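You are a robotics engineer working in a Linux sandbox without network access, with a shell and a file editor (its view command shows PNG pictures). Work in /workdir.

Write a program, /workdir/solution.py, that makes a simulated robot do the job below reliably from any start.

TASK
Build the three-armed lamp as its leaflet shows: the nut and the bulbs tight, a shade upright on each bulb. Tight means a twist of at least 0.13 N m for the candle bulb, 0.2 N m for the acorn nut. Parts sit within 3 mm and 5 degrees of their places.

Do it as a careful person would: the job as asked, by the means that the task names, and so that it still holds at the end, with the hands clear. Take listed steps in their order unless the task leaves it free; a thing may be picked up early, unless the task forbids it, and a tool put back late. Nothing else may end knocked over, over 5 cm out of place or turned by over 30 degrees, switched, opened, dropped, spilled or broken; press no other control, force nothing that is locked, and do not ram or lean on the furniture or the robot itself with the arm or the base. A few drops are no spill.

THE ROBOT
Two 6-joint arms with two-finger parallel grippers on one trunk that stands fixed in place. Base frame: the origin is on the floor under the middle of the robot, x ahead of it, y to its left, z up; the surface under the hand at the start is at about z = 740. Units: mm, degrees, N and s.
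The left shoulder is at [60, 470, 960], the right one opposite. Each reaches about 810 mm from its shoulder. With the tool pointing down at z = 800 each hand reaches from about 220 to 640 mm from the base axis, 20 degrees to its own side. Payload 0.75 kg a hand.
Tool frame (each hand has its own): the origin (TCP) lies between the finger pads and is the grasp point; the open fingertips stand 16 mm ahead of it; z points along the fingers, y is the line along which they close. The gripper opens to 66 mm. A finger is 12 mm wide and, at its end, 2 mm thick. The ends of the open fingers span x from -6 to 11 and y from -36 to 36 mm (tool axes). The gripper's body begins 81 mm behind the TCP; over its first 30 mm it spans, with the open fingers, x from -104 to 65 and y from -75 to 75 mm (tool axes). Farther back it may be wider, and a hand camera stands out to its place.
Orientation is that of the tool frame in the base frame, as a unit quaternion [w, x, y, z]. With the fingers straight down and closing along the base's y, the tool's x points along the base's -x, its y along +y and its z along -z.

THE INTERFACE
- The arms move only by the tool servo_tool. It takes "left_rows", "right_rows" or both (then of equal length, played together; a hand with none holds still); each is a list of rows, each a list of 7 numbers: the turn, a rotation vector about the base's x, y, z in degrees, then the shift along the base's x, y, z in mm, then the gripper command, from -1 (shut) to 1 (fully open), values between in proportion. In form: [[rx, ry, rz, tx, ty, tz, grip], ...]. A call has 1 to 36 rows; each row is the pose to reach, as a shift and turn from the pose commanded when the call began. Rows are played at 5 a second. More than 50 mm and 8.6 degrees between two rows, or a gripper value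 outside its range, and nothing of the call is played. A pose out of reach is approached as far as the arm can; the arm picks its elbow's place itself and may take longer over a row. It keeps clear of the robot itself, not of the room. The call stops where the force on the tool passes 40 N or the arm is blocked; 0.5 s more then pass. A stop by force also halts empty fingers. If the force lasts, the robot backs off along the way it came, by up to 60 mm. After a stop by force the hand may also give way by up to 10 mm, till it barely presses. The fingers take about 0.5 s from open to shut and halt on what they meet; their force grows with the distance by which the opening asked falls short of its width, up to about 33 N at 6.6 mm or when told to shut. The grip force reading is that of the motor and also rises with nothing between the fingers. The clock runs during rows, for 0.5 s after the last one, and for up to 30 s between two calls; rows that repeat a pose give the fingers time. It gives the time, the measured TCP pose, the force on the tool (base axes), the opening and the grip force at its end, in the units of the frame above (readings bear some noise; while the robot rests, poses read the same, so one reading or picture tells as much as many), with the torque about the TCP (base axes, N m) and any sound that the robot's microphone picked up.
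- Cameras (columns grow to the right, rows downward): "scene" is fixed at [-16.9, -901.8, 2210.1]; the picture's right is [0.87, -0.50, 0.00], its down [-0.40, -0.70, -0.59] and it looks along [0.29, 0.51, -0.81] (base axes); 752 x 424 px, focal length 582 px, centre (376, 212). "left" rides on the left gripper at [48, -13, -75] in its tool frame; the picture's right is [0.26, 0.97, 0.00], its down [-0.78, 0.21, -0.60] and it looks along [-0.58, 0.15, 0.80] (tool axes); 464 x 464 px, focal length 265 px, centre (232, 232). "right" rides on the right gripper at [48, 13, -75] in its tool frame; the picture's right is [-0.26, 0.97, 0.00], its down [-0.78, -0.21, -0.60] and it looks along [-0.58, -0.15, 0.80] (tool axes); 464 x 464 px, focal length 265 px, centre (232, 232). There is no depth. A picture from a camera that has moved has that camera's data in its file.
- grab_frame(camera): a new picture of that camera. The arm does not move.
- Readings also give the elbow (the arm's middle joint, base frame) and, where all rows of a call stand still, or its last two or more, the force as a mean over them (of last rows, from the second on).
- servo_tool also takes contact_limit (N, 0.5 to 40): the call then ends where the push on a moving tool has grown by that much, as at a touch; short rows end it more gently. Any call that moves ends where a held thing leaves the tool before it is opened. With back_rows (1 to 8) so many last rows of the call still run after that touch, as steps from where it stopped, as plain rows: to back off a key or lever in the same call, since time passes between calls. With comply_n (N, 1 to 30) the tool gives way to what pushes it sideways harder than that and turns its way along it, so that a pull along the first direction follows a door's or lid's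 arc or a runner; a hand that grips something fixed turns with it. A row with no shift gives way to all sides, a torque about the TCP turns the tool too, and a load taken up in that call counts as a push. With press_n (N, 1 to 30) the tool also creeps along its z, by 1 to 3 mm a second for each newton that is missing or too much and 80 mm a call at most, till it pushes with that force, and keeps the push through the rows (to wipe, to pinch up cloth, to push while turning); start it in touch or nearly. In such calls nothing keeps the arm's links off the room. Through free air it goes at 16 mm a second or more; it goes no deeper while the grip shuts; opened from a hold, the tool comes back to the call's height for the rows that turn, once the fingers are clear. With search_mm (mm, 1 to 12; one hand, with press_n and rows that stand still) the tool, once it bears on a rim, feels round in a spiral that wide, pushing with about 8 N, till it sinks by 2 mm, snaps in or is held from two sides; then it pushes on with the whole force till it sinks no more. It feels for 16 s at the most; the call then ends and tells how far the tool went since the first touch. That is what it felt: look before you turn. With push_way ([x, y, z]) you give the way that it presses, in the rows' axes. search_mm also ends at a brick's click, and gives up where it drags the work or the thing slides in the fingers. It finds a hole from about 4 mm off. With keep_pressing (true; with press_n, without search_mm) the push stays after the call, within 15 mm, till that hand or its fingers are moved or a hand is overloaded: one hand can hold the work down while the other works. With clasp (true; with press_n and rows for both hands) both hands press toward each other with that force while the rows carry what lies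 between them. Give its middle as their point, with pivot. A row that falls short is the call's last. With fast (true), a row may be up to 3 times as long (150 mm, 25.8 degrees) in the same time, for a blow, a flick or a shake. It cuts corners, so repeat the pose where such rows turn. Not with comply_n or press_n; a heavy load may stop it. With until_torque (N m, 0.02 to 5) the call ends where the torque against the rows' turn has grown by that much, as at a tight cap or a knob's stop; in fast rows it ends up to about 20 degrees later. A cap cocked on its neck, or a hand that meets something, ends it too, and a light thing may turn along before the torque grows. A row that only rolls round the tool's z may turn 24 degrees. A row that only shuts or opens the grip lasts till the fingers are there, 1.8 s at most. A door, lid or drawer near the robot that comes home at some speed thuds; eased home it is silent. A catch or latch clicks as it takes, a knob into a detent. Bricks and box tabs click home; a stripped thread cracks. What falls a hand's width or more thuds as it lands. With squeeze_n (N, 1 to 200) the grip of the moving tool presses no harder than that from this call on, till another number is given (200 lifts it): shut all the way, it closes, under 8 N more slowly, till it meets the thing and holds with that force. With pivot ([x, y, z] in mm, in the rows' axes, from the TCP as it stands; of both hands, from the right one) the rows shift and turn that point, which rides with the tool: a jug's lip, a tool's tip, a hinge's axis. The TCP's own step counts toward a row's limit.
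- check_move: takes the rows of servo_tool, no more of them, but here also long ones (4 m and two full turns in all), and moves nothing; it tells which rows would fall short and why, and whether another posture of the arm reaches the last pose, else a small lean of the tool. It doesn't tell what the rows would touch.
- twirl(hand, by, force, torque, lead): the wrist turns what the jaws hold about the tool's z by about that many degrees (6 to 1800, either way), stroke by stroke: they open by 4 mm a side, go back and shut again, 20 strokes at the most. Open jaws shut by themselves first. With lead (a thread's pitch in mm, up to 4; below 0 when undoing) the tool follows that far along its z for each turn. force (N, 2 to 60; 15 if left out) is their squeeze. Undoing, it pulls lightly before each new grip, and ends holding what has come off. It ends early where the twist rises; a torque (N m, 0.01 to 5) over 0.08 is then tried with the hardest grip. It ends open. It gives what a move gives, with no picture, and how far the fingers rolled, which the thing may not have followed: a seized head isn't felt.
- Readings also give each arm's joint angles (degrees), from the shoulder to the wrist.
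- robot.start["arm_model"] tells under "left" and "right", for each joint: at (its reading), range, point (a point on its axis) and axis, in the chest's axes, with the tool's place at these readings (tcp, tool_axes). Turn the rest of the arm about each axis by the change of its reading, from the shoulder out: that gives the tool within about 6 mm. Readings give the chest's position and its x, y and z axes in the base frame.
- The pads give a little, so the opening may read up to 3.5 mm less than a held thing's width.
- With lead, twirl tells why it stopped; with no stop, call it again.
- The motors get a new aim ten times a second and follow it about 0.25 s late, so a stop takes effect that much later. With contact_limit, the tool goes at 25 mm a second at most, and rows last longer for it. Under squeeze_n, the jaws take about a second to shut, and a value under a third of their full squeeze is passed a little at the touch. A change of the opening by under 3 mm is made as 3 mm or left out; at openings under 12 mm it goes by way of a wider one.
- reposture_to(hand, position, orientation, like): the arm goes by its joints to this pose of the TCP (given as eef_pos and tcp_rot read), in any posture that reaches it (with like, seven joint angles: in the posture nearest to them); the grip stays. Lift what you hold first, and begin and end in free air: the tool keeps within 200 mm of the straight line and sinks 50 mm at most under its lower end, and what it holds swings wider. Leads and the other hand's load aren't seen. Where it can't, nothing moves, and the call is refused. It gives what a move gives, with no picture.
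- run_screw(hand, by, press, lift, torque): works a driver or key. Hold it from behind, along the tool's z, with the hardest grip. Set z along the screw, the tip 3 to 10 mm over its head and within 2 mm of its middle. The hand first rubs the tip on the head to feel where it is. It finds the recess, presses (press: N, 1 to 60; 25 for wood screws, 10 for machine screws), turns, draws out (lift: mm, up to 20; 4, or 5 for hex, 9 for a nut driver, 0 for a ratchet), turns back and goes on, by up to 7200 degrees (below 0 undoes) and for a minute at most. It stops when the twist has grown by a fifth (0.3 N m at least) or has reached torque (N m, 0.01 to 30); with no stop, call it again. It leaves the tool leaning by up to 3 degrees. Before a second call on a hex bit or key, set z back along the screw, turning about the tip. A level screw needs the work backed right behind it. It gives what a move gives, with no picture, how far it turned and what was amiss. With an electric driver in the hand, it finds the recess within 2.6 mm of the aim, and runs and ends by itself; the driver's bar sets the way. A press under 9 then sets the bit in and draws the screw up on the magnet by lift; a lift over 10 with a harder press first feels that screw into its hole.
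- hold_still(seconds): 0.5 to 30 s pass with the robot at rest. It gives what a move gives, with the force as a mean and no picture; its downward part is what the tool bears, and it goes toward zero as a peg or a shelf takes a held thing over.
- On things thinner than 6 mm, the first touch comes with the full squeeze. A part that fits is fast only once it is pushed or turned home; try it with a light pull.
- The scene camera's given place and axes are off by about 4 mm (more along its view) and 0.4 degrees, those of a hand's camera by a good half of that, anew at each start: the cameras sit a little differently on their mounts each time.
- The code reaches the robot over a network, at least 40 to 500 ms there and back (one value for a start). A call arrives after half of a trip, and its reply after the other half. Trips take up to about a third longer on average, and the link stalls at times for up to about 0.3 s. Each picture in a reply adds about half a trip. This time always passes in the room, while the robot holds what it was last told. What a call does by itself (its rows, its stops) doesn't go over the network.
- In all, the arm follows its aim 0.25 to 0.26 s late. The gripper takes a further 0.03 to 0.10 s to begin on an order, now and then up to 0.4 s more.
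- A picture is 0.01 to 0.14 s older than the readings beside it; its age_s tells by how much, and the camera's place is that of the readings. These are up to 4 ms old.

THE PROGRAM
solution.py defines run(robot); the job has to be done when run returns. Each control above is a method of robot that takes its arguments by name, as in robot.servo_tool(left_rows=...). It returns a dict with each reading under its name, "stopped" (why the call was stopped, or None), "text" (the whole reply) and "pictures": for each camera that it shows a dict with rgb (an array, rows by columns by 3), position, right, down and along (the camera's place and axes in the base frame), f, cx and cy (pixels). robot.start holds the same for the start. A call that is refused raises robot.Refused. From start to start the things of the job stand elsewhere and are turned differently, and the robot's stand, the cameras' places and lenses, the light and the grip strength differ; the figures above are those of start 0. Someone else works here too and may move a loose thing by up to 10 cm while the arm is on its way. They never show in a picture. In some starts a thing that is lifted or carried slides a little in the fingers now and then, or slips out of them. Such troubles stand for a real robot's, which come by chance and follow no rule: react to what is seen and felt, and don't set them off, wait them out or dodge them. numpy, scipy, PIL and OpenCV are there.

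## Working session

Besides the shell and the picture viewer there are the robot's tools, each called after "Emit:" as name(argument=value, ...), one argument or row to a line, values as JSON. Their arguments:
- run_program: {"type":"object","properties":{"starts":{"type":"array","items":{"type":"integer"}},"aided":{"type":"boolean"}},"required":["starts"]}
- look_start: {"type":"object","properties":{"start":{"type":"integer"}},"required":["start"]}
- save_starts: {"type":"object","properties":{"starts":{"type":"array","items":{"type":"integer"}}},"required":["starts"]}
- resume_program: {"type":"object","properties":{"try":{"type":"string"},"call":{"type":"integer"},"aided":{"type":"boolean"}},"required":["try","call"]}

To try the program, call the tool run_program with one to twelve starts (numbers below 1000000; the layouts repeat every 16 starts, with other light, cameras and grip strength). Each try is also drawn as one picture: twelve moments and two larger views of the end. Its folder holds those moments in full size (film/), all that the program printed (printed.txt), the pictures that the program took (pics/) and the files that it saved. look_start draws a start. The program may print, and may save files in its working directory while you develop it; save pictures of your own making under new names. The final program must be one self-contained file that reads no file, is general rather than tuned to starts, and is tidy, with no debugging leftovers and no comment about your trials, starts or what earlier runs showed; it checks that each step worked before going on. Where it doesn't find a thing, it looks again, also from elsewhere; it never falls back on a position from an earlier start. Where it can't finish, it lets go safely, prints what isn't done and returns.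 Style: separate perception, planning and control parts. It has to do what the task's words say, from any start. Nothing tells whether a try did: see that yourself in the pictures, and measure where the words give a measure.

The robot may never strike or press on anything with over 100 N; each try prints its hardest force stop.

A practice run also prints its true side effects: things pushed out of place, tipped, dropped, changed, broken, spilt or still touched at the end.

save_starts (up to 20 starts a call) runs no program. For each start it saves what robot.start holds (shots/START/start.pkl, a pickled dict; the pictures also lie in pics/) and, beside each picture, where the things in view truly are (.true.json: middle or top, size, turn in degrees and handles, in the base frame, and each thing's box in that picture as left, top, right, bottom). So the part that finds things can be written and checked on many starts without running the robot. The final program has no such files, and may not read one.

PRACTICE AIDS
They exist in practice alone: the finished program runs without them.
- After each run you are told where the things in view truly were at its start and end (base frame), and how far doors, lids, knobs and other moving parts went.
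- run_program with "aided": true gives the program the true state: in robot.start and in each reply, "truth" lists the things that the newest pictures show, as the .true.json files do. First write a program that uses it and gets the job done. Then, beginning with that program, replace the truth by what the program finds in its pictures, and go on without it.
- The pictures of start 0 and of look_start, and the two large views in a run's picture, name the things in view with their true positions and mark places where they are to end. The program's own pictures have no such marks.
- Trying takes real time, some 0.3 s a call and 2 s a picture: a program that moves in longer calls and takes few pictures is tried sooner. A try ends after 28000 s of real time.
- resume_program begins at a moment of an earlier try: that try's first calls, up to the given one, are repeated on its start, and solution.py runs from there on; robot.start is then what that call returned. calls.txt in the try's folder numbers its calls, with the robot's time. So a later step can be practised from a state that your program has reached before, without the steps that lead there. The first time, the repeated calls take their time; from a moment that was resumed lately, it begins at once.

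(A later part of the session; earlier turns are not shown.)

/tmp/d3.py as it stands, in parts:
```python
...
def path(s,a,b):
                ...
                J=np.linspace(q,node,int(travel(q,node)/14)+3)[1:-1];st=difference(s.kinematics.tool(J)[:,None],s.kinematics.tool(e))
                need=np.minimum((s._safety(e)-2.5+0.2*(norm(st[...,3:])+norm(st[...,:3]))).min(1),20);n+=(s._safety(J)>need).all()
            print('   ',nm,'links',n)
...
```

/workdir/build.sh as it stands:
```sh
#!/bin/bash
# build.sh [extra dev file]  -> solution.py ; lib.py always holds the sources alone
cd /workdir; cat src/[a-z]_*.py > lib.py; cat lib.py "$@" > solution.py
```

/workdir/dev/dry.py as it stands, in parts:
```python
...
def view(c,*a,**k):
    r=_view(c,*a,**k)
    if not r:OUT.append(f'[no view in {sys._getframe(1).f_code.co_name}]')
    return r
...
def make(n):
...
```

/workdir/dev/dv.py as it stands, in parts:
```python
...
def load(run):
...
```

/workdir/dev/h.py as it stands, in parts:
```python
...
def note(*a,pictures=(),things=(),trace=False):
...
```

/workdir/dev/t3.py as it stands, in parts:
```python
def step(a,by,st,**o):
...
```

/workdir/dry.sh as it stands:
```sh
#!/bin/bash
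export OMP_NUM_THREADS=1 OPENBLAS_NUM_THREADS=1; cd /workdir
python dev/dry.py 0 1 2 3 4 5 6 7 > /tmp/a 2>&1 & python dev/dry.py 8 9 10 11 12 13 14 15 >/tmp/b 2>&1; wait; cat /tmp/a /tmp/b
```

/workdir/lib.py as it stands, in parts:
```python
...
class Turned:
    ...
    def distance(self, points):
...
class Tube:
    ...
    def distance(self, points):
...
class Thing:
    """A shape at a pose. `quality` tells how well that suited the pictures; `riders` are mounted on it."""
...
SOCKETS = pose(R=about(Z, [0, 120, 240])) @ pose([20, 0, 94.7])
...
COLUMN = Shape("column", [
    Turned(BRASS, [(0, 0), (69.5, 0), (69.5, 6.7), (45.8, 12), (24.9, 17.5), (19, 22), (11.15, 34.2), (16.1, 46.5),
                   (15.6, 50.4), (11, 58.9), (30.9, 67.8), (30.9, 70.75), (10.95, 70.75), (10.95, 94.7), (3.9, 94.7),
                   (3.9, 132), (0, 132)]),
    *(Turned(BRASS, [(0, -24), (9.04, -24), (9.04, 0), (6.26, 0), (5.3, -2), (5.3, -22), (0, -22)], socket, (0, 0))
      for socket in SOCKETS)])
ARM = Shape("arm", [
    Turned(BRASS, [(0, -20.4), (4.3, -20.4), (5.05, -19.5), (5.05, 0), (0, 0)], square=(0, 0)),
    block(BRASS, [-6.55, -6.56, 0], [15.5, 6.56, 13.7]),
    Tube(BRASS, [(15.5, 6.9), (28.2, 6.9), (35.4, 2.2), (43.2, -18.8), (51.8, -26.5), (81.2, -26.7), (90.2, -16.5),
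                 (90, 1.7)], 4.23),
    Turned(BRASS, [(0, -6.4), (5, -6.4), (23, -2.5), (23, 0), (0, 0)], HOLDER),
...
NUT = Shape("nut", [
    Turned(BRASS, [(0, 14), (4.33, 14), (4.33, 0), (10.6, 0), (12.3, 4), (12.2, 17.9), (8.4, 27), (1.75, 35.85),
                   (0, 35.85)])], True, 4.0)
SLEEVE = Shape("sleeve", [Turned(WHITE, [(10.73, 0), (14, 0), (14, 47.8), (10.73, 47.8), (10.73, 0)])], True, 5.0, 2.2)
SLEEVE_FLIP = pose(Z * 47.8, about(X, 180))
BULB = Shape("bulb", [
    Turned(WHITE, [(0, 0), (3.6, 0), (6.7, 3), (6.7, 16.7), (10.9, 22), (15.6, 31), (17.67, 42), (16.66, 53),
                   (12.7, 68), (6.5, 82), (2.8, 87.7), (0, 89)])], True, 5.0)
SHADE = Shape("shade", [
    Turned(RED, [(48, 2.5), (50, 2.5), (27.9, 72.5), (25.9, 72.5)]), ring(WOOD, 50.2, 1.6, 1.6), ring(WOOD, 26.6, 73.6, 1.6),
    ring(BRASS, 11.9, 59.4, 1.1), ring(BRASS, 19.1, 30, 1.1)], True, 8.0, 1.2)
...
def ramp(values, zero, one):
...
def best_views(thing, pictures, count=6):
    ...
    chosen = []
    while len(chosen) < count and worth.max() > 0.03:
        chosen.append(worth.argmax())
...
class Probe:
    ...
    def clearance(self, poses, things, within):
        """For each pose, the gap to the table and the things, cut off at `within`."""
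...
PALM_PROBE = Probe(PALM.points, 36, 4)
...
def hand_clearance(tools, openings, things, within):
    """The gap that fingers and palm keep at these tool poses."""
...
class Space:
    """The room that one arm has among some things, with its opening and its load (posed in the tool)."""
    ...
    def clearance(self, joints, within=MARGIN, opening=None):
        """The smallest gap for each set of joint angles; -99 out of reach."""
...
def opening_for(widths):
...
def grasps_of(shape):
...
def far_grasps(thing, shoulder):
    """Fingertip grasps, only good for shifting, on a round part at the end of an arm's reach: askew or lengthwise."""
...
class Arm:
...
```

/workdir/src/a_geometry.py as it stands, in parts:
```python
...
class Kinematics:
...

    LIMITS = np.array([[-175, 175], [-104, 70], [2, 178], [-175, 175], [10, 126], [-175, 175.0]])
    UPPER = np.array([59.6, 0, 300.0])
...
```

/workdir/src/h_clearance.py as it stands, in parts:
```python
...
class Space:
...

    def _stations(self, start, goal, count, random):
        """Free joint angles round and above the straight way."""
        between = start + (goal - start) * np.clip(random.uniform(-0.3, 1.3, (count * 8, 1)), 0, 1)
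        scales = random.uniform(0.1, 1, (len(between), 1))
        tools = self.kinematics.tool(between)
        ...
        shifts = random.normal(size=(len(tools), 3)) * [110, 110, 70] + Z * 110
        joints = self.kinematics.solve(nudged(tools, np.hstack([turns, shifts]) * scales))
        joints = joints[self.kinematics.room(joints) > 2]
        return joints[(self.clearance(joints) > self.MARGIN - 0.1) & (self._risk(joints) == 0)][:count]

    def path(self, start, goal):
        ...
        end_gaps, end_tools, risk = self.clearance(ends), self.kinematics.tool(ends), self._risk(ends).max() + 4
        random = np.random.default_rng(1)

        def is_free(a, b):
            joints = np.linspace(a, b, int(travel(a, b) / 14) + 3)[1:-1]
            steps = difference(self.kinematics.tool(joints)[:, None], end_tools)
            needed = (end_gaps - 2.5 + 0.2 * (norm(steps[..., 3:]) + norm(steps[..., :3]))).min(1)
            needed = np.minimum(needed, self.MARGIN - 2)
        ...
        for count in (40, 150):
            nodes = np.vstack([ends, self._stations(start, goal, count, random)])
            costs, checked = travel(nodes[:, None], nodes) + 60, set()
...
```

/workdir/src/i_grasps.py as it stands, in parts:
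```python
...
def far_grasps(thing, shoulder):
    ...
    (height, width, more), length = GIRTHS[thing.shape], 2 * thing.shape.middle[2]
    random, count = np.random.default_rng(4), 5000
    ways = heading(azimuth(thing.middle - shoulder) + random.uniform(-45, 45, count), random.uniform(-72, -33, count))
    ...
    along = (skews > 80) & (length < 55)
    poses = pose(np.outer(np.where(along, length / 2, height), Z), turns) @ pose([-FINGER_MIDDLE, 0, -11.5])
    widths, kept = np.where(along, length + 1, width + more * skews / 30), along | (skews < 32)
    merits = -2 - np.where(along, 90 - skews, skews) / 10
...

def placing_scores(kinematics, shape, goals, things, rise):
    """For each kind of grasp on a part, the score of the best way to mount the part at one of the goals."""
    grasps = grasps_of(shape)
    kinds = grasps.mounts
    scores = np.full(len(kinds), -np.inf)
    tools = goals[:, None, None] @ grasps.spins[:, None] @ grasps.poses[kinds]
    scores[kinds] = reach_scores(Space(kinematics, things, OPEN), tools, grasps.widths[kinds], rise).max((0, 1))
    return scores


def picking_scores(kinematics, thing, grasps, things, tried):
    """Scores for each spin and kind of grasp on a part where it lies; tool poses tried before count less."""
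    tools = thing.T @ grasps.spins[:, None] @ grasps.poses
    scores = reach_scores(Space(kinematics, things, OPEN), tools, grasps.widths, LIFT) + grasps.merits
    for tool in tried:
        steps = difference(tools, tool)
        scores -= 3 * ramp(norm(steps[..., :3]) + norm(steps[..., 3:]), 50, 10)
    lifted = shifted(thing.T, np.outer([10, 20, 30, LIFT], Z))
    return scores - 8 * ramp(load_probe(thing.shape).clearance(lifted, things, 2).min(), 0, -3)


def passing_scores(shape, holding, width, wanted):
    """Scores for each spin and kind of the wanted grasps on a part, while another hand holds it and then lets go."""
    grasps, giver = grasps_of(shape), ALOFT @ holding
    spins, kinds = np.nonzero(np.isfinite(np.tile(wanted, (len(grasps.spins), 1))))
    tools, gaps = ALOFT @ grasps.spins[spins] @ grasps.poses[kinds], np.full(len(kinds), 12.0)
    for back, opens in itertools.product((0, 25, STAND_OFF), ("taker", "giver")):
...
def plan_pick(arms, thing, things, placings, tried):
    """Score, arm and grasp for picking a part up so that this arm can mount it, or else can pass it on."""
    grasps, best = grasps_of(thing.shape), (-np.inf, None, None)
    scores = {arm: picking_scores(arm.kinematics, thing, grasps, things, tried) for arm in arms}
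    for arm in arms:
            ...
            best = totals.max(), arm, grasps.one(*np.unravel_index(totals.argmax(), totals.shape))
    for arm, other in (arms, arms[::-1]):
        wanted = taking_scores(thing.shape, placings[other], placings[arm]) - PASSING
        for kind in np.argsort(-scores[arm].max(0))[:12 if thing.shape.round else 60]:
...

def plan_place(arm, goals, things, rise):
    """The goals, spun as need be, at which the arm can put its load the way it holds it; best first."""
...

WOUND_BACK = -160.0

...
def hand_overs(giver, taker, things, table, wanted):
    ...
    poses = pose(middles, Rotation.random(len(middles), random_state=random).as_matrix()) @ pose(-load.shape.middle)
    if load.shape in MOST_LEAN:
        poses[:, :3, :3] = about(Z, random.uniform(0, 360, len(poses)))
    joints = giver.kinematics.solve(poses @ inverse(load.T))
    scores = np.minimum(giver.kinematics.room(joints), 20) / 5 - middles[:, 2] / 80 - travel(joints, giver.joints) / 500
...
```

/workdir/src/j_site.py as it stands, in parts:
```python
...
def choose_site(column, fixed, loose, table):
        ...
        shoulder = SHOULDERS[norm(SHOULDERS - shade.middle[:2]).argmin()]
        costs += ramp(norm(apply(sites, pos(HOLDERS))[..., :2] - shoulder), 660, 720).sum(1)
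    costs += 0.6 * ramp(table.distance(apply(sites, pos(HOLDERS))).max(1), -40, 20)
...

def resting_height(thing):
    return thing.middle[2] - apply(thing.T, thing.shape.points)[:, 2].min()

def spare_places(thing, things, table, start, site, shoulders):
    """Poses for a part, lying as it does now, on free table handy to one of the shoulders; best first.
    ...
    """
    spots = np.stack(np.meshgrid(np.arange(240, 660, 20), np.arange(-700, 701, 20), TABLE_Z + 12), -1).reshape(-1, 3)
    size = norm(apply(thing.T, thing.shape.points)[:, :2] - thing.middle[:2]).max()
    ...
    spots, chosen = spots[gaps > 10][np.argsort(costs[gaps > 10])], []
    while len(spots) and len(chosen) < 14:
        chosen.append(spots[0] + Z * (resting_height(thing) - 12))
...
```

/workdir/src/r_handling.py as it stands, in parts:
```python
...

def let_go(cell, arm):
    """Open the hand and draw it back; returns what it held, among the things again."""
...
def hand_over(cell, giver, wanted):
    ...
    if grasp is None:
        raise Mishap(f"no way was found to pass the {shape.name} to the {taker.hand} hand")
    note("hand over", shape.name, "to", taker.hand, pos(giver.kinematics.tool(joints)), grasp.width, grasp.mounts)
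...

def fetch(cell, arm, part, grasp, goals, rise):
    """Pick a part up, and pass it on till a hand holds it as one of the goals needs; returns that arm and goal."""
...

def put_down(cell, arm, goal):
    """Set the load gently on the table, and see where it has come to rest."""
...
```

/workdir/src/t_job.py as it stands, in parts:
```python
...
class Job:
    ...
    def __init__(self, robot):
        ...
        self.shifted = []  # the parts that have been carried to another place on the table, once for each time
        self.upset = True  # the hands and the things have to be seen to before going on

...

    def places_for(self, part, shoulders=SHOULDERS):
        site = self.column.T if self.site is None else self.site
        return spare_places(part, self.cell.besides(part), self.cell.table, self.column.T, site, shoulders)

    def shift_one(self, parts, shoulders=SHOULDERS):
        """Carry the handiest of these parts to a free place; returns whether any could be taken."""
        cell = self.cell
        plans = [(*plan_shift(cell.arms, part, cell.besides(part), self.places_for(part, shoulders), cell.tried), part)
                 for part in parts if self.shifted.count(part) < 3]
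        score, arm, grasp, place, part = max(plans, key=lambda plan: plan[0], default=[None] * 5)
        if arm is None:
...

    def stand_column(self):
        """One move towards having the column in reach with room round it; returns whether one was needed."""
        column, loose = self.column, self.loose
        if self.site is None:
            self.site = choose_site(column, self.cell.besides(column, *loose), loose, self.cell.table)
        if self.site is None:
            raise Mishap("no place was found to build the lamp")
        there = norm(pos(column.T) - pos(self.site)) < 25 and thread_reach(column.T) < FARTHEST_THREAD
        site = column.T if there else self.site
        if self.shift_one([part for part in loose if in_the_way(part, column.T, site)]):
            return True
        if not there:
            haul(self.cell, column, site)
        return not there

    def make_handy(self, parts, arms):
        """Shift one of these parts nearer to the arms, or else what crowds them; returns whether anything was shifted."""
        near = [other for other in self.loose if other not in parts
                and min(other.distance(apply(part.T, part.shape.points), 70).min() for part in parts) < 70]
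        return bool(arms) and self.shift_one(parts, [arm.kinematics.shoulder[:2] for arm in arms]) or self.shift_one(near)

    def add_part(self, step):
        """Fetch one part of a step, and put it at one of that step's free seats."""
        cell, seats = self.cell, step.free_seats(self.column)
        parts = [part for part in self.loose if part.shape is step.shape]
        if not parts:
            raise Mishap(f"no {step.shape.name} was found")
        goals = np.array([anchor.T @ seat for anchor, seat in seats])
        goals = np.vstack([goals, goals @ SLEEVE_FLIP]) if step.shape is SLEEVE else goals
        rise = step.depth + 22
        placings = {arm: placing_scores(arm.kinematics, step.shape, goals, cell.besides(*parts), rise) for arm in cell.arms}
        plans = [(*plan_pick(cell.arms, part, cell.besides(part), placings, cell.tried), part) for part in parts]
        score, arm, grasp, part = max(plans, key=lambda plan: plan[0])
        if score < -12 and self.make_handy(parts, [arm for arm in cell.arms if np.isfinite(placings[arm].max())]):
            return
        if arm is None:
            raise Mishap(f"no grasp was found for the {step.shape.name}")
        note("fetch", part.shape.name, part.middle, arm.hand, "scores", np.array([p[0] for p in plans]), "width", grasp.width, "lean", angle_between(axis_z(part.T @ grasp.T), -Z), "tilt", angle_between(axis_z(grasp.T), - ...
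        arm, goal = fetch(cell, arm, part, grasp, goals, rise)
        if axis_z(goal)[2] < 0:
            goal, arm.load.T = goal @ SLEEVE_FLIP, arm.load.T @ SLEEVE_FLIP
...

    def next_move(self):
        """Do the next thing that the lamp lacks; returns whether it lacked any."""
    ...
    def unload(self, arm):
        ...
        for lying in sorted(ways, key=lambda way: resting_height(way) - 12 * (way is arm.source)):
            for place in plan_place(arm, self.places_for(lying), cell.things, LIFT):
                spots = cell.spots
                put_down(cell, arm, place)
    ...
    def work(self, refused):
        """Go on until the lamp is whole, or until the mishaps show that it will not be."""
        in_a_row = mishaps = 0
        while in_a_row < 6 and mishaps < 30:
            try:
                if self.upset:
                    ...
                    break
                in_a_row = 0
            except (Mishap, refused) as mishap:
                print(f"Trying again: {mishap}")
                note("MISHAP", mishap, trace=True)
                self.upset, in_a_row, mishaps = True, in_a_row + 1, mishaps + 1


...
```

```bash
cd /workdir && cat > /tmp/d7.py <<'EOF'
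__name__='x';exec(open('/workdir/dev/dry.py').read())
g=grasps_of(SHADE);print(angle_between(axis_z(g.poses),-Z),axis_z(g.poses)[:,1],g.poses[:,0,1])
for k in range(len(g.poses)):print(k,passing_scores(SHADE,g.poses[k],6.5,np.zeros(len(g.poses))).max(0))
job=make(15);c=job.cell;p=[t for t in job.loose if t.shape is NUT][0];arm=c.arms[0];k=arm.kinematics
G=far_grasps(p,k.shoulder);T=p.T@G.poses;r=np.nonzero(k.room(k.solve(T))>1)[0];print(len(T),len(r))
if len(r):
    gp=hand_clearance(T[r],opening_for(G.widths[r]),[],8);i=np.argsort(-gp)[:5];print(gp[i],angle_between(axis_z(T[r[i]]),-Z),G.widths[r[i]],PALM_PROBE.clearance(T[r[i]],[],20))
EOF
OMP_NUM_THREADS=1 python /tmp/d7.py; OMP_NUM_THREADS=1 timeout 100 python /tmp/d3.py 0 | grep -v ^Trying | head
```

```text
[46.5 33.  33.  21.8 21.8 17.5 17.5 21.8 21.8 33.  33.  46.5] [-0.7 -0.5 -0.5 -0.3 -0.3  0.   0.   0.3  0.3  0.5  0.5  0.7] [-1.  1. -1.  1. -1.  1. -1.  1. -1.  1. -1.  1.]
0 [ -3. -inf -inf -inf -inf -inf -inf -inf -inf -inf -inf -inf]
1 [-inf -inf -inf -inf -inf -inf -inf -inf -inf -inf -inf -inf]
2 [-inf -inf -inf -inf -inf -inf -inf -inf -inf -inf -inf -inf]
3 [-inf -inf -inf -inf -inf -inf -inf -inf -inf -inf -inf -inf]
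4 [-inf -inf -inf -inf -inf -inf -inf -inf -inf -inf -inf -inf]
5 [-inf -inf -inf -inf -inf -inf -inf -inf -inf -inf -inf -inf]
6 [-inf -inf -inf -inf -inf -inf -inf -inf -inf -inf -inf -inf]
7 [-inf -inf -inf -inf -inf -inf -inf -inf -inf -inf -inf -inf]
8 [-inf -inf -inf -inf -inf -inf -inf -inf -inf -inf -inf -inf]
9 [-inf -inf -inf -inf -inf -inf -inf -inf -inf -inf -inf -inf]
10 [-inf -inf -inf -inf -inf -inf -inf -inf -inf -inf -inf -inf]
11 [-inf -inf -inf -inf -inf -inf -inf -inf -inf -inf -inf  -3.]
2684 0
== 0Traceback (most recent call last):
  File "/tmp/d3.py", line 22, in <module>
    try:job.work(KeyError)
        ~~~~~~~~^^^^^^^^^^
  File "<string>", line 2704, in work
  File "<string>", line 2637, in next_move
  File "<string>", line 2621, in add_part
  File "<string>", line 2449, in mount
  File "<string>", line 2391, in line_up
  File "<string>", line 2079, in go
  File "/tmp/d3.py", line 6, in path
    e=np.array([a,b]);print('FAIL in',[sys._getframe(k).f_code.co_name for k in (1,2,3)],s.load and s.load.shape.name,'joints',a,b,'safety',s._safety(e),'clear',s.clearance(e),'pos',pos(s.kinematics.tool(e)).tolist().__repr__()[:0],pos(s.kinematics.tool(e)).ravel(),'room',s.kinematics.room(e))
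                                                                                                                                            ^^^^^^^^^
AttributeError: 'Space' object has no attribute '_safety'
```

```bash
cd /workdir && python - <<'EOF'
import pickle
s=pickle.load(open('shots/0/start.pkl','rb'))
m=s['arm_model']['left']
print(m if not isinstance(m,dict) else {k:v for k,v in m.items()})
EOF
grep -n "LIMITS\|range" dev/fitk*.py dev/cs*.py kin.py 2>/dev/null | head; grep -rn "out of reach" runs/0{08,09,10,11,12,13,14,15,16,17,18,19,20,21}*/log.txt | cut -c1-330 | head -12
```

```text
{'at': [41.66, 11.68, 0.0, 81.92, 0.03, 87.55, 41.34], 'range': [[-175.0, 175.0], [-104.0, 70.0], [0.0, 0.0], [2.0, 178.0], [-175.0, 175.0], [-105.0, 126.0], [-175.0, 175.0]], 'point': [[60.0, 470.0, -48.0], [60.0, 470.0, 0.0], [60.0, 470.0, 0.0], [148.9, 390.9, 281.7], [298.1, 258.2, 269.2], [372.6, 191.8, 262.9], [371.0, 193.2, 158.2]], 'axis': [[0.0, 0.0, -1.0], [0.6648, 0.7471, 0.0], [0.0, 0.0, 0.0], [0.6648, 0.7471, 0.0], [-0.7456, 0.6634, 0.0628], [0.6647, 0.7471, -0.0005], [0.0153, -0.0129, 0.9998]], 'slides': [False, False, False, False, False, False, False], 'tcp': [369.6, 194.4, 63.2], 'tool_axes': [[-0.9999, 0.0047, 0.0145], [0.0049, 0.9999, 0.0129], [-0.0145, 0.0129, -0.9998]]}
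dev/cs2.py:19:        pts=np.stack(np.meshgrid(np.arange(320,620,25),np.arange(-450,450,25),740.),-1).reshape(-1,3);px,seen=p.sees(pts);seen&=norm(pts-pos(p.T))<480
dev/cs3.py:6:    m=R[:,2]==k;print(name,m.sum(),*[np.percentile(F[m,j],[5,25,50,75,95]) for j in range(3)])
dev/cs3.py:12:    for k in range(7):
dev/cs3.py:14:    idx=np.concatenate([np.nonzero(R[:,2]==k)[0][:2500] for k in range(7)]);idx=np.random.default_rng(1).permutation(idx)
dev/cs3.py:16:    for v in np.arange(-2,1.3,0.2):
runs/019_start5/log.txt:1:   call 425 servo_tool {} | None | left hand out of reach, approached as far as the arm can: row 2 (row 2: the arm is stretched; short by 2.0 mm and 7.0 degrees) / left joints allow a turn about the tool's z of: [320.0, -20.0]
runs/019_start5/log.txt:14:sol.Mishap: the left arm was stopped on its way: out of reach
```

```bash
cd /workdir && python - <<'EOF'
s=open('src/a_geometry.py').read()
s=s.replace("[-104, 70], [2, 178], [-175, 175], [10, 126]","[-104, 71], [2, 178], [-175, 175], [8, 126]")
open('src/a_geometry.py','w').write(s)
s=open('src/i_grasps.py').read()
s=s.replace('''    poses = pose(np.outer(np.where(along, length / 2, height), Z), turns) @ pose([-FINGER_MIDDLE, 0, -11.5])
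''','''    heights = np.where(along, length / 2, height + random.uniform(-3, 3, count))
    poses = pose(np.outer(heights, Z), turns) @ pose([-FINGER_MIDDLE, 0, -11.5])
''')
s=s.replace("random, count = np.random.default_rng(4), 5000","random, count = np.random.default_rng(4), 8000")
open('src/i_grasps.py','w').write(s)
EOF
./build.sh dev/h.py; sed -i 's/s._safety(e)/s.clearance(e)/g; s/s._safety(J)/s.clearance(J)/' /tmp/d3.py; OMP_NUM_THREADS=1 python /tmp/d7.py | tail -2; OMP_NUM_THREADS=1 timeout 100 python /tmp/d3.py 0 | grep -v ^Trying | head
```

```text
4310 134
[6.  6.  6.  6.  5.9] [49.5 51.8 54.4 52.6 51.8] [30.4 30.1 28.1 30.6 29.8] [16.1 11.9  7.  10.3 11.8]
== 0
FAIL in ['go', 'line_up', 'mount'] arm joints [ -3.3  27.6  95.   -3.8  59.7 -56.2] [  60.5   40.7   59.5    0.    79.7 -105. ] safety [22.  11.2] clear [22.  11.2] pos  [495.2 506.6 837.5 323.9   3.2 895.3] room [38.5 20.8]
   stations 110
   table [-234.     0.1] lean [4. 0.]
    start links 44
    goal links 0
FAIL in ['go', 'line_up', 'mount'] arm joints [ -3.3  27.6  95.   -3.8  59.7 -56.2] [  60.5   40.7   59.5    0.    79.7 -105. ] safety [22.  11.2] clear [22.  11.2] pos  [495.2 506.6 837.5 323.9   3.2 895.3] room [38.5 20.8]
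   stations 110
   table [-234.     0.1] lean [4. 0.]
    start links 44
```

```bash
cd /workdir && cat > /tmp/d8.py <<'EOF'
__name__='x';exec(open('/workdir/dev/dry.py').read())
_path=Space.path
def path(s,a,b):
    r=_path(s,a,b)
    if r is None:
        T=s.kinematics.tool(b);J=s.kinematics.solve(shifted(T,np.outer(np.arange(0,100,10),Z)));print('up',s.clearance(J))
        for t in s.things:
            g=Space(s.kinematics,[t],s.opening,s.load).clearance(J)
            if g.min()<21:print(t.shape.name,t.middle,g)
        raise SystemExit
    return r
Space.path=path
job=make(0);job.work(KeyError)
EOF
OMP_NUM_THREADS=1 timeout 200 python /tmp/d8.py
```

```text
up [11.2 11.9 13.  19.3 22.  22.  22.  22.  22.  22. ]
column [350.   10.  806.2] [11.2 11.9 13.  19.3 22.  22.  22.  22.  22.  22. ]
```

```bash
cd /workdir && python - <<'EOF'
s=open('src/h_clearance.py').read()
s=s.replace("needed = (end_gaps - 2.5 + 0.2 * (norm(steps[..., 3:]) + norm(steps[..., :3]))).min(1)","needed = (end_gaps - 3 + 0.15 * (norm(steps[..., 3:]) + norm(steps[..., :3]))).min(1)")
s=s.replace('''        joints = self.kinematics.solve(nudged(tools, np.hstack([turns, shifts]) * scales))
''','''        ends = self.kinematics.tool(np.array([start, goal]))
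        tools = [shifted(ends, Z * 45), shifted(ends, Z * 100), ends @ pose(-Z * 60), nudged(tools, np.hstack([turns, shifts]) * scales)]
        joints = self.kinematics.solve(np.concatenate(tools))
''')
s=s.replace("return joints[(self.clearance(joints) > self.MARGIN - 0.1) & (self._risk(joints) == 0)][:count]","return joints[(self.clearance(joints) > self.MARGIN - 0.1) & (self._risk(joints) < risk)][:count]")
s=s.replace("def _stations(self, start, goal, count, random):","def _stations(self, start, goal, count, risk):")
s=s.replace('''        """Free joint angles round and above the straight way."""
''','''        """Free joint angles round and above the straight way."""
        random = np.random.default_rng(count)
''')
s=s.replace("        random = np.random.default_rng(1)\n\n        def is_free","\n        def is_free")
s=s.replace("self._stations(start, goal, count, random)","self._stations(start, goal, count, risk)")
open('src/h_clearance.py','w').write(s)

s=open('src/i_grasps.py').read()
old=s[s.index("def placing_scores("):s.index("def passing_scores(")]
new='''def placing_scores(kinematics, shape, goals, things, rise):
    """For each goal and kind of grasp on a part, the score of the best way to mount the part there."""
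    grasps = grasps_of(shape)
    scores = np.full((len(goals), len(grasps.poses)), -np.inf)
    tools = goals[:, None, None] @ grasps.spins[:, None] @ grasps.poses[grasps.mounts]
    scores[:, grasps.mounts] = reach_scores(Space(kinematics, things, OPEN), tools, grasps.widths[grasps.mounts], rise).max(1)
    return scores


def burial(thing, things):
    """From 0 to 1, how surely a part would take one of the things with it as it is lifted."""
    lifted = shifted(thing.T, np.outer([10, 20, 30, LIFT], Z))
    return ramp(load_probe(thing.shape).clearance(lifted, things, 2).min(), 0, -3)


def picking_scores(kinematics, thing, grasps, things, tried):
    """Scores for each spin and kind of grasp on a part where it lies; tool poses tried before count less."""
    tools = thing.T @ grasps.spins[:, None] @ grasps.poses
    scores = reach_scores(Space(kinematics, things, OPEN), tools, grasps.widths, LIFT) + grasps.merits
    for tool in tried:
        steps = difference(tools, tool)
        scores -= 3 * ramp(norm(steps[..., :3]) + norm(steps[..., 3:]), 50, 10)
    return scores - 8 * burial(thing, things)


'''
s=s.replace(old,new)
old=s[s.index("def plan_place("):s.index("WOUND_BACK = ")]
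new='''def handy_places(shape, places, things, placings):
    """Those places from which an arm could take a part straight to its seat, by the arms' placing scores; best first."""
    grasps, scores = grasps_of(shape), np.full(len(places), -np.inf)
    for arm, placing in placings.items():
        kinds = np.argsort(-placing)[:min(16, np.isfinite(placing).sum())]
        tools = places[:, None, None] @ grasps.spins[:, None] @ grasps.poses[kinds]
        totals = reach_scores(Space(arm.kinematics, things, OPEN), tools, grasps.widths[kinds], LIFT) + placing[kinds]
        scores = np.maximum(scores, totals.max((1, 2), initial=-np.inf))
    return places[np.argsort(-scores)[:np.isfinite(scores).sum()]]


def plan_place(arm, goals, things, rise, merits=0.0):
    """The best of the goals, spun as need be, at which the arm can put its load the way it holds it; or None."""
    goals = goals[:, None] @ (SPINS if arm.load.shape.round else SPINS[:1])
    tools = goals @ inverse(arm.load.T)
    scores = reach_scores(Space(arm.kinematics, things, OPEN), tools, arm.opening, rise) + np.reshape(merits, (-1, 1))
    scores -= np.nan_to_num(travel(arm.kinematics.solve(tools), arm.joints)) / 600
    return goals.reshape(-1, 4, 4)[scores.argmax()] if np.isfinite(scores).any() else None


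'''
s=s.replace(old,new)
open('src/i_grasps.py','w').write(s)

s=open('src/r_handling.py').read()
old=s[s.index("def fetch("):s.index("def put_down(")]
new='''def fetch(cell, arm, part, grasp, goals, merits, rise):
    """Pick a part up, and pass it on till a hand holds it as one of the goals needs; returns that arm and goal."""
    grip(cell, arm, part, grasp)
    arm.glide(shifted(arm.tool, Z * LIFT))
    for _ in range(4):
        goal = plan_place(arm, goals, cell.things, rise, merits) if grasp.mounts else None
        if goal is not None:
            return arm, goal
        placings = [(placing_scores(hand.kinematics, part.shape, goals, cell.things, rise) + merits[:, None]).max(0)
                    for hand in (cell.other(arm), arm)]
        grasp, arm = hand_over(cell, arm, taking_scores(part.shape, *placings)), cell.other(arm)
    raise Mishap(f"no way was found to put the {part.shape.name} in its place")


'''
s=s.replace(old,new)
open('src/r_handling.py','w').write(s)

s=open('src/t_job.py').read()
s=s.replace('''    def shift_one(self, parts, shoulders=SHOULDERS):
        """Carry the handiest of these parts to a free place; returns whether any could be taken."""
        cell = self.cell
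        plans = [(*plan_shift(cell.arms, part, cell.besides(part), self.places_for(part, shoulders), cell.tried), part)
                 for part in parts if self.shifted.count(part) < 3]
''','''    def shift_one(self, parts, placings=None):
        """Carry one of these parts to a free place, a handy one if placing scores are given; returns whether it did."""
        cell, plans = self.cell, []
        for part in (part for part in parts if self.shifted.count(part) < 3):
            if placings:
                places = self.places_for(part, [arm.kinematics.shoulder[:2] for arm in placings], 30)
                places = handy_places(part.shape, places, cell.besides(part), placings)
            else:
                places = self.places_for(part)
            plans.append((*plan_shift(cell.arms, part, cell.besides(part), places, cell.tried), part))
''')
s=s.replace('''    def places_for(self, part, shoulders=SHOULDERS):
        site = self.column.T if self.site is None else self.site
        return spare_places(part, self.cell.besides(part), self.cell.table, self.column.T, site, shoulders)
''','''    def places_for(self, part, shoulders=SHOULDERS, count=14):
        site = self.column.T if self.site is None else self.site
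        return spare_places(part, self.cell.besides(part), self.cell.table, self.column.T, site, shoulders, count)
''')
old=s[s.index("    def make_handy("):s.index("    def next_move(")]
new='''    def make_handy(self, parts, placings):
        """Shift one of these parts, or else what crowds them; returns whether anything was shifted."""
        able = {arm: scores for arm, scores in placings.items() if np.isfinite(scores).any()}
        near = [other for other in self.loose if other not in parts
                and min(other.distance(apply(part.T, part.shape.points), 70).min() for part in parts) < 70]
        return self.shift_one(parts, able) or self.shift_one(near) or self.shift_one(parts)

    def add_part(self, step):
        """Fetch one part of a step and put it at one of that step's free seats; or else make one easier to fetch."""
        cell, seats, rise = self.cell, step.free_seats(self.column), step.depth + 22
        parts = [part for part in self.loose if part.shape is step.shape]
        if not parts:
            raise Mishap(f"no {step.shape.name} was found")
        goals = np.array([anchor.T @ seat for anchor, seat in seats])
        goals = np.vstack([goals, goals @ SLEEVE_FLIP]) if step.shape is SLEEVE else goals
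        placings = {arm: placing_scores(arm.kinematics, step.shape, goals, cell.besides(*parts), rise) for arm in cell.arms}
        merits = hardest_first(step.shape, parts, placings)
        placings = {arm: (scores + merits[:, None]).max(0) for arm, scores in placings.items()}
        plans = [(*plan_pick(cell.arms, part, cell.besides(part), placings, cell.tried), part) for part in parts]
        score, arm, grasp, part = max(plans, key=lambda plan: plan[0])
        if arm is None:
            if not self.make_handy(parts, placings):
                raise Mishap(f"no grasp was found for the {step.shape.name}")
        elif not self.shift_one([other for other in self.loose if other is not part and burial(part, [other]) > 0.7]):
            note("fetch", part.shape.name, part.middle, arm.hand, "scores", np.array([p[0] for p in plans]), "width", grasp.width, "lean", angle_between(axis_z(part.T @ grasp.T), -Z), "tilt", angle_between(axis_z(grasp.T), -Z), np.array([p.max() for p in placings.values()]))
            arm, goal = fetch(cell, arm, part, grasp, goals, merits, rise)
            if axis_z(goal)[2] < 0:
                goal, arm.load.T = goal @ SLEEVE_FLIP, arm.load.T @ SLEEVE_FLIP
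            anchor, _ = min(seats, key=lambda pair: norm(pos(pair[0].T @ pair[1]) - pos(goal)))
            mount(cell, arm, step, anchor, inverse(anchor.T) @ goal)

'''
s=s.replace(old,new)
s=s.replace('''            for place in plan_place(arm, self.places_for(lying), cell.things, LIFT):
''','''            place = plan_place(arm, self.places_for(lying), cell.things, LIFT)
            if place is not None:
''')
open('src/t_job.py','w').write(s)

s=open('src/j_site.py').read()
s=s.replace("def spare_places(thing, things, table, start, site, shoulders):","def spare_places(thing, things, table, start, site, shoulders, count):")
s=s.replace("len(chosen) < 14","len(chosen) < count")
s=s.replace("np.arange(240, 660, 20)","np.arange(240, 680, 20)")
open('src/j_site.py','w').write(s)

s=open('src/i_grasps.py').read()
s=s.replace('''def burial(''','''def hardest_first(shape, parts, placings):
    """Merits for the goals: the most for the one that is hardest for the arm which is likely to mount the later parts."""
    middle = np.mean([part.middle for part in parts], 0)
    arms = sorted(placings, key=lambda arm: norm(arm.kinematics.shoulder - middle))
    ease = np.maximum(placings[arms[shape is ARM]].max(1), -3)
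    return 1.5 * (ease.min() - ease)


def burial(''')
s=s.replace('''    grasps, best = grasps_of(thing.shape), (-np.inf, None, None)
    scores = {arm''','''    grasps, best = grasps_of(thing.shape), (-np.inf, None, None)
    scores = {arm''')
s=s.replace('''    for arm, other in (arms, arms[::-1]):
        wanted = taking_scores''','''    for arm, other in (arms, arms[::-1]) if thing.shape is not SHADE else ():
        wanted = taking_scores''')
s=s.replace('''    if load.shape in MOST_LEAN:
        poses[:, :3, :3] = about(Z, random.uniform(0, 360, len(poses)))
''','')
open('src/i_grasps.py','w').write(s)
EOF
./build.sh dev/h.py; (time ./dry.sh) > /tmp/dry.txt 2>&1 & sleep 560; cat /tmp/a /tmp/b | sed 's/no view in/nv/g; s/no way was found/nw/g'
```

```text
0 40s 46 m 160 pics buLv coRv HL[350  10] arL arL arLv arL> coR nuR(-15)> slL slR slR buL buL buL shR shR shR  
1 34s 46 m 154 pics coLv HL[360  10] arL arL arL(-6)> coL nuL~v nuL slR slR slR buL buL buL shR shR shR  
2 36s 46 m 152 pics shRv HR[330 -40] arL arL arL(-5)> coR nuR slR slR slR buL buL buL shR shR shR  
3 30s 46 m 154 pics arLv arLv HL[350  10] arL arL arL> coR nuL slR slR slR buL buL buL shR shR shR  
4 55s 53 m 160 pics nuL~v coLv buRv HR[320  30] arL arL> arL(-4)> coL nuL slR slR slR buR buL buL shR shR shR  
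5 32s 44 m 150 pics HR[350  10] arL arL arL coR nuR slR slR slL buL buL buL(-4)> shR shR shR  
6 48s 49 m 151 pics slLv nuL~v HL[370  90] arL arL arL(-5)> coL nuL slR slL slL buL buL buL shR shR(-4) shRv shRv shRv [no grasp was found for the shade] [no grasp was found for the shade] [no grasp was found for the shade] [no grasp was found for the shade] [no grasp was found for the shade] [no grasp was found for the shade] UNDONE ['1 x shade']
7 57s 54 m 163 pics slRv buLv arLv coLv HL[360  70] arL arL(-6)> arL(-12)>> coL nuR slR slR slR buL buL buL shR shR(-4) shRv shRv shRv [no grasp was found for the shade] [no grasp was found for the shade] [no grasp was found for the shade] [no grasp was found for the shade] [no grasp was found for the shade] [no grasp was found for the shade] UNDONE ['1 x shade']
8 38s 45 m 150 pics nuR~v HL[320  70] arL arL arL coR nuR slR slR slR buL buL buR~v buR shR shR shR  
9 41s 53 m 160 pics arRv buLv coRv HR[330 -10] arR arL(-4)> arL(-7)> coR nuL slL slR slR buL buL buL shR shR shR  
10 56s 63 m 174 pics buLv nuLv HL[360 170] arL(-13)>> arL(-13)>> arL(-14)>> coL nuL slL slL slL buL buL buL shL [room -0.9 in line_up] shR shR  
11 41s 52 m 158 pics slRv coLv HL[360   0] arL arL> arL(-7)> coL nuR slR slR slR buL buL buL shR shR shR  
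12 40s 48 m 148 pics slLv HR[320 -30] arL arL arL coR nuL slL slR slR buL buL buL shR shR shR  
13 48s 49 m 162 pics slLv buRv nuRv HR[370 -30] arL arL> arL(-4)> coL nuR slR slR slL buL buR buL~v buL shR shR shR  
14 47s 49 m 160 pics buLv buRv coRv HR[330 -20] arL arL> arL(-4)> coR nuR slR slR slR buR buL buL shR shR shR  
15 62s 28 m 68 pics arLv slRv coLv HL[360  80] arL(-4)> arL(-12)>> arL(-13)>> coL shRv [no grasp was found for the nut] [no grasp was found for the nut] [no grasp was found for the nut] [no grasp was found for the nut] [no grasp was found for the nut] [no grasp was found for the nut] UNDONE ['1 x nut', '3 x sleeve', '3 x bulb', '3 x shade']
```

```bash
cd /workdir && python - <<'EOF'
s=open('src/i_grasps.py').read()
s=s.replace('''def picking_scores(kinematics, thing, grasps, things, tried):''','''def lift_for(thing, things):
    """How far a part has to rise to come clear of what it lies in or sits on."""
    heights = np.array([LIFT, 65, 90])
    return heights[load_probe(thing.shape).clearance(shifted(thing.T, np.outer(heights, Z)), things, 6).argmax()]


def picking_scores(kinematics, thing, grasps, things, tried):''')
s=s.replace("tools, grasps.widths, LIFT) + grasps.merits\n    for tool in tried","tools, grasps.widths, lift_for(thing, things)) + grasps.merits\n    for tool in tried")
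open('src/i_grasps.py','w').write(s)

s=open('src/r_handling.py').read()
s=s.replace('''def let_go(cell, arm):''','''def pick_up(cell, arm, part, grasp):
    grip(cell, arm, part, grasp)
    arm.glide(shifted(arm.tool, Z * lift_for(part, cell.things)), 0.3)


def let_go(cell, arm):''')
s=s.replace('''    grip(cell, arm, part, grasp)
    arm.glide(shifted(arm.tool, Z * LIFT))
    for _ in range(4):''','''    pick_up(cell, arm, part, grasp)
    for _ in range(4):''')
open('src/r_handling.py','w').write(s)

s=open('src/j_site.py').read()
s=s.replace("- shoulder), 660, 720).sum(1)","- shoulder), 690, 710).sum(1)")
s=s.replace('''def resting_height(''','''def out_of_reach(arms, part, fixed, site):
    """Whether a far part would be hard to pick up, once the lamp has grown at its site."""
    if norm(part.middle[:2] - SHOULDERS).min() < 600:
        return False
    lamp = [Thing(COLUMN, site)] + [Thing(ARM, T) for T in site @ SOCKETS]
    if part.shape in (BULB, SHADE):
        lamp += [Thing(BULB, T) for T in site @ HOLDERS @ pose(Z * 35)]
    return all(picking_scores(arm.kinematics, part, grasps_of(part.shape), fixed + lamp, []).max() < -3 for arm in arms)


def resting_height(''')
open('src/j_site.py','w').write(s)

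s=open('src/t_job.py').read()
s=s.replace('''        grip(cell, arm, part, grasp)
        arm.glide(shifted(arm.tool, Z * LIFT))
''','''        pick_up(cell, arm, part, grasp)
''')
old=s[s.index("    def stand_column("):s.index("    def next_move(")]
new='''    def stand_column(self):
        """One move towards having the column and the parts in reach, with room round it; returns whether one was needed."""
        cell, column, loose = self.cell, self.column, self.loose
        fixed = cell.besides(column, *loose)
        if self.site is None:
            self.site = choose_site(column, fixed, loose, cell.table)
        if self.site is None:
            raise Mishap("no place was found to build the lamp")
        there = norm(pos(column.T) - pos(self.site)) < 25 and thread_reach(column.T) < FARTHEST_THREAD
        site = column.T if there else self.site
        if self.shift_one([part for part in loose if in_the_way(part, column.T, site) or out_of_reach(cell.arms, part, fixed, site)]):
            return True
        if not there:
            haul(cell, column, site)
        return not there

    def fit_one(self, step, parts):
        """Put the handiest of these parts at a free seat, or clear what lies on it; returns whether there was a way."""
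        cell, seats, rise = self.cell, step.free_seats(self.column), step.depth + 22
        goals = np.array([anchor.T @ seat for anchor, seat in seats])
        goals = np.vstack([goals, goals @ SLEEVE_FLIP]) if step.shape is SLEEVE else goals
        placings = {arm: placing_scores(arm.kinematics, step.shape, goals, cell.besides(*parts), rise) for arm in cell.arms}
        merits = hardest_first(step.shape, parts, placings)
        self.placings = {arm: (scores + merits[:, None]).max(0) for arm, scores in placings.items()}
        plans = [(*plan_pick(cell.arms, part, cell.besides(part), self.placings, cell.tried), part) for part in parts]
        score, arm, grasp, part = max(plans, key=lambda plan: plan[0])
        if arm is None or self.shift_one([other for other in self.loose if other is not part and burial(part, [other]) > 0.7]):
            return arm is not None
        note("fetch", part.shape.name, part.middle, arm.hand, "scores", np.array([p[0] for p in plans]), "width", grasp.width, "lean", angle_between(axis_z(part.T @ grasp.T), -Z), "tilt", angle_between(axis_z(grasp.T), -Z), np.array([p.max() for p in self.placings.values()]))
        self.dismount(part)
        arm, goal = fetch(cell, arm, part, grasp, goals, merits, rise)
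        if axis_z(goal)[2] < 0:
            goal, arm.load.T = goal @ SLEEVE_FLIP, arm.load.T @ SLEEVE_FLIP
        anchor, _ = min(seats, key=lambda pair: norm(pos(pair[0].T @ pair[1]) - pos(goal)))
        mount(cell, arm, step, anchor, inverse(anchor.T) @ goal)
        return True

    def dismount(self, part):
        """Count a part as loose again."""
        for anchor in self.column.family:
            anchor.riders = [rider for rider in anchor.riders if rider is not part]

    def add_part(self, step):
        """Mount one part of a step, or else make that easier.

        A shade that only the other hand can take to its seat goes there by way of a nearer seat.
        """
        parts = [part for part in self.loose if part.shape is step.shape]
        if not parts:
            raise Mishap(f"no {step.shape.name} was found")
        if self.fit_one(step, parts):
            return
        able = {arm: scores for arm, scores in self.placings.items() if np.isfinite(scores).any()}
        relays = [part for part in self.column.family if part.shape is step.shape is SHADE]
        near = [other for other in self.loose if other not in parts
                and min(other.distance(apply(part.T, part.shape.points), 70).min() for part in parts) < 70]
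        if not (len(able) == 1 and relays and self.fit_one(step, relays)
                or self.shift_one(parts, able) or self.shift_one(near) or self.shift_one(parts)):
            raise Mishap(f"no grasp was found for the {step.shape.name}")

'''
s=s.replace(old,new)
s=s.replace("        self.upset = True  #","        self.placings = {}  # for each arm, how well it can mount the next part with each kind of grasp\n        self.upset = True  #")
s=s.replace('''        in_a_row = mishaps = 0
        while in_a_row < 6 and mishaps < 30:
''','''        in_a_row = 0
        for _ in range(80):
''')
s=s.replace('''                self.upset, in_a_row, mishaps = True, in_a_row + 1, mishaps + 1
''','''                self.upset, in_a_row = True, in_a_row + 1
                if in_a_row == 6:
                    break
''')
open('src/t_job.py','w').write(s)
EOF
./build.sh dev/h.py; export OMP_NUM_THREADS=1; python dev/dry.py 6 15 > /tmp/a 2>&1 & python dev/dry.py 7 0 > /tmp/b 2>&1; wait; cat /tmp/a /tmp/b | sed 's/no view in/nv/g; s/no way was found/nw/g'
```

```text
6 44s 51 m 163 pics slLv nuL~v HL[370  90] arL arL arL(-5)> coL nuL slR slL slL buL buL buL shR shR(-4) shL shR  
15 58s 44 m 129 pics arLv slRv coLv HL[360  80] nuL~(-7)v arL(-4)> arL(-12)>> arL(-13)>> coL nuL slR slR slR buL [the left arm cannot go straight there] [the left arm cannot go straight there] [the left arm cannot go straight there] [the left arm cannot go straight there] [the left arm cannot go straight there] [the left arm cannot go straight there] UNDONE ['3 x bulb', '3 x shade']
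7 35s 35 m 119 pics buLv arLv coLv HL[360  80] arL arL(-6)> arL(-12)>> coL nuR slR slR slR buL [the left arm cannot go straight there] [the left arm cannot go straight there] [the left arm cannot go straight there] [the left arm cannot go straight there] [the left arm cannot go straight there] [the left arm cannot go straight there] UNDONE ['3 x bulb', '3 x shade']
0 59s 47 m 158 pics buLv coRv nuR~v HL[350  10] arL arL arLv arL> coR nuR slL slR slR buL buL buL shR shR shR  
```

```bash
cd /workdir; ls; wc -l src/*.py; cat build.sh; cat dry.sh
```

```text
build.sh
dev
dry.sh
e1.py
e2.py
fitk.py
kin.py
lib.py
m.py
ml.py
par.sh
pics
runs
sfm.py
shots
solution.py
src
start0
t.py
tt.py
u.py
v
xlib.py
z.py
   197 src/a_geometry.py
   261 src/b_shapes.py
    73 src/c_parts.py
   270 src/d_pictures.py
   138 src/e_fitting.py
   283 src/f_finding.py
   168 src/h_clearance.py
   318 src/i_grasps.py
   127 src/j_site.py
    39 src/k_leaflet.py
   201 src/m_control.py
    97 src/p_cell.py
    97 src/q_looking.py
   152 src/r_handling.py
   156 src/s_mounting.py
   212 src/t_job.py
  2789 total
#!/bin/bash
# build.sh [extra dev file]  -> solution.py ; lib.py always holds the sources alone
cd /workdir; cat src/[a-z]_*.py > lib.py; cat lib.py "$@" > solution.py
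#!/bin/bash
export OMP_NUM_THREADS=1 OPENBLAS_NUM_THREADS=1; cd /workdir
python dev/dry.py 0 1 2 3 4 5 6 7 > /tmp/a 2>&1 & python dev/dry.py 8 9 10 11 12 13 14 15 >/tmp/b 2>&1; wait; cat /tmp/a /tmp/b
```

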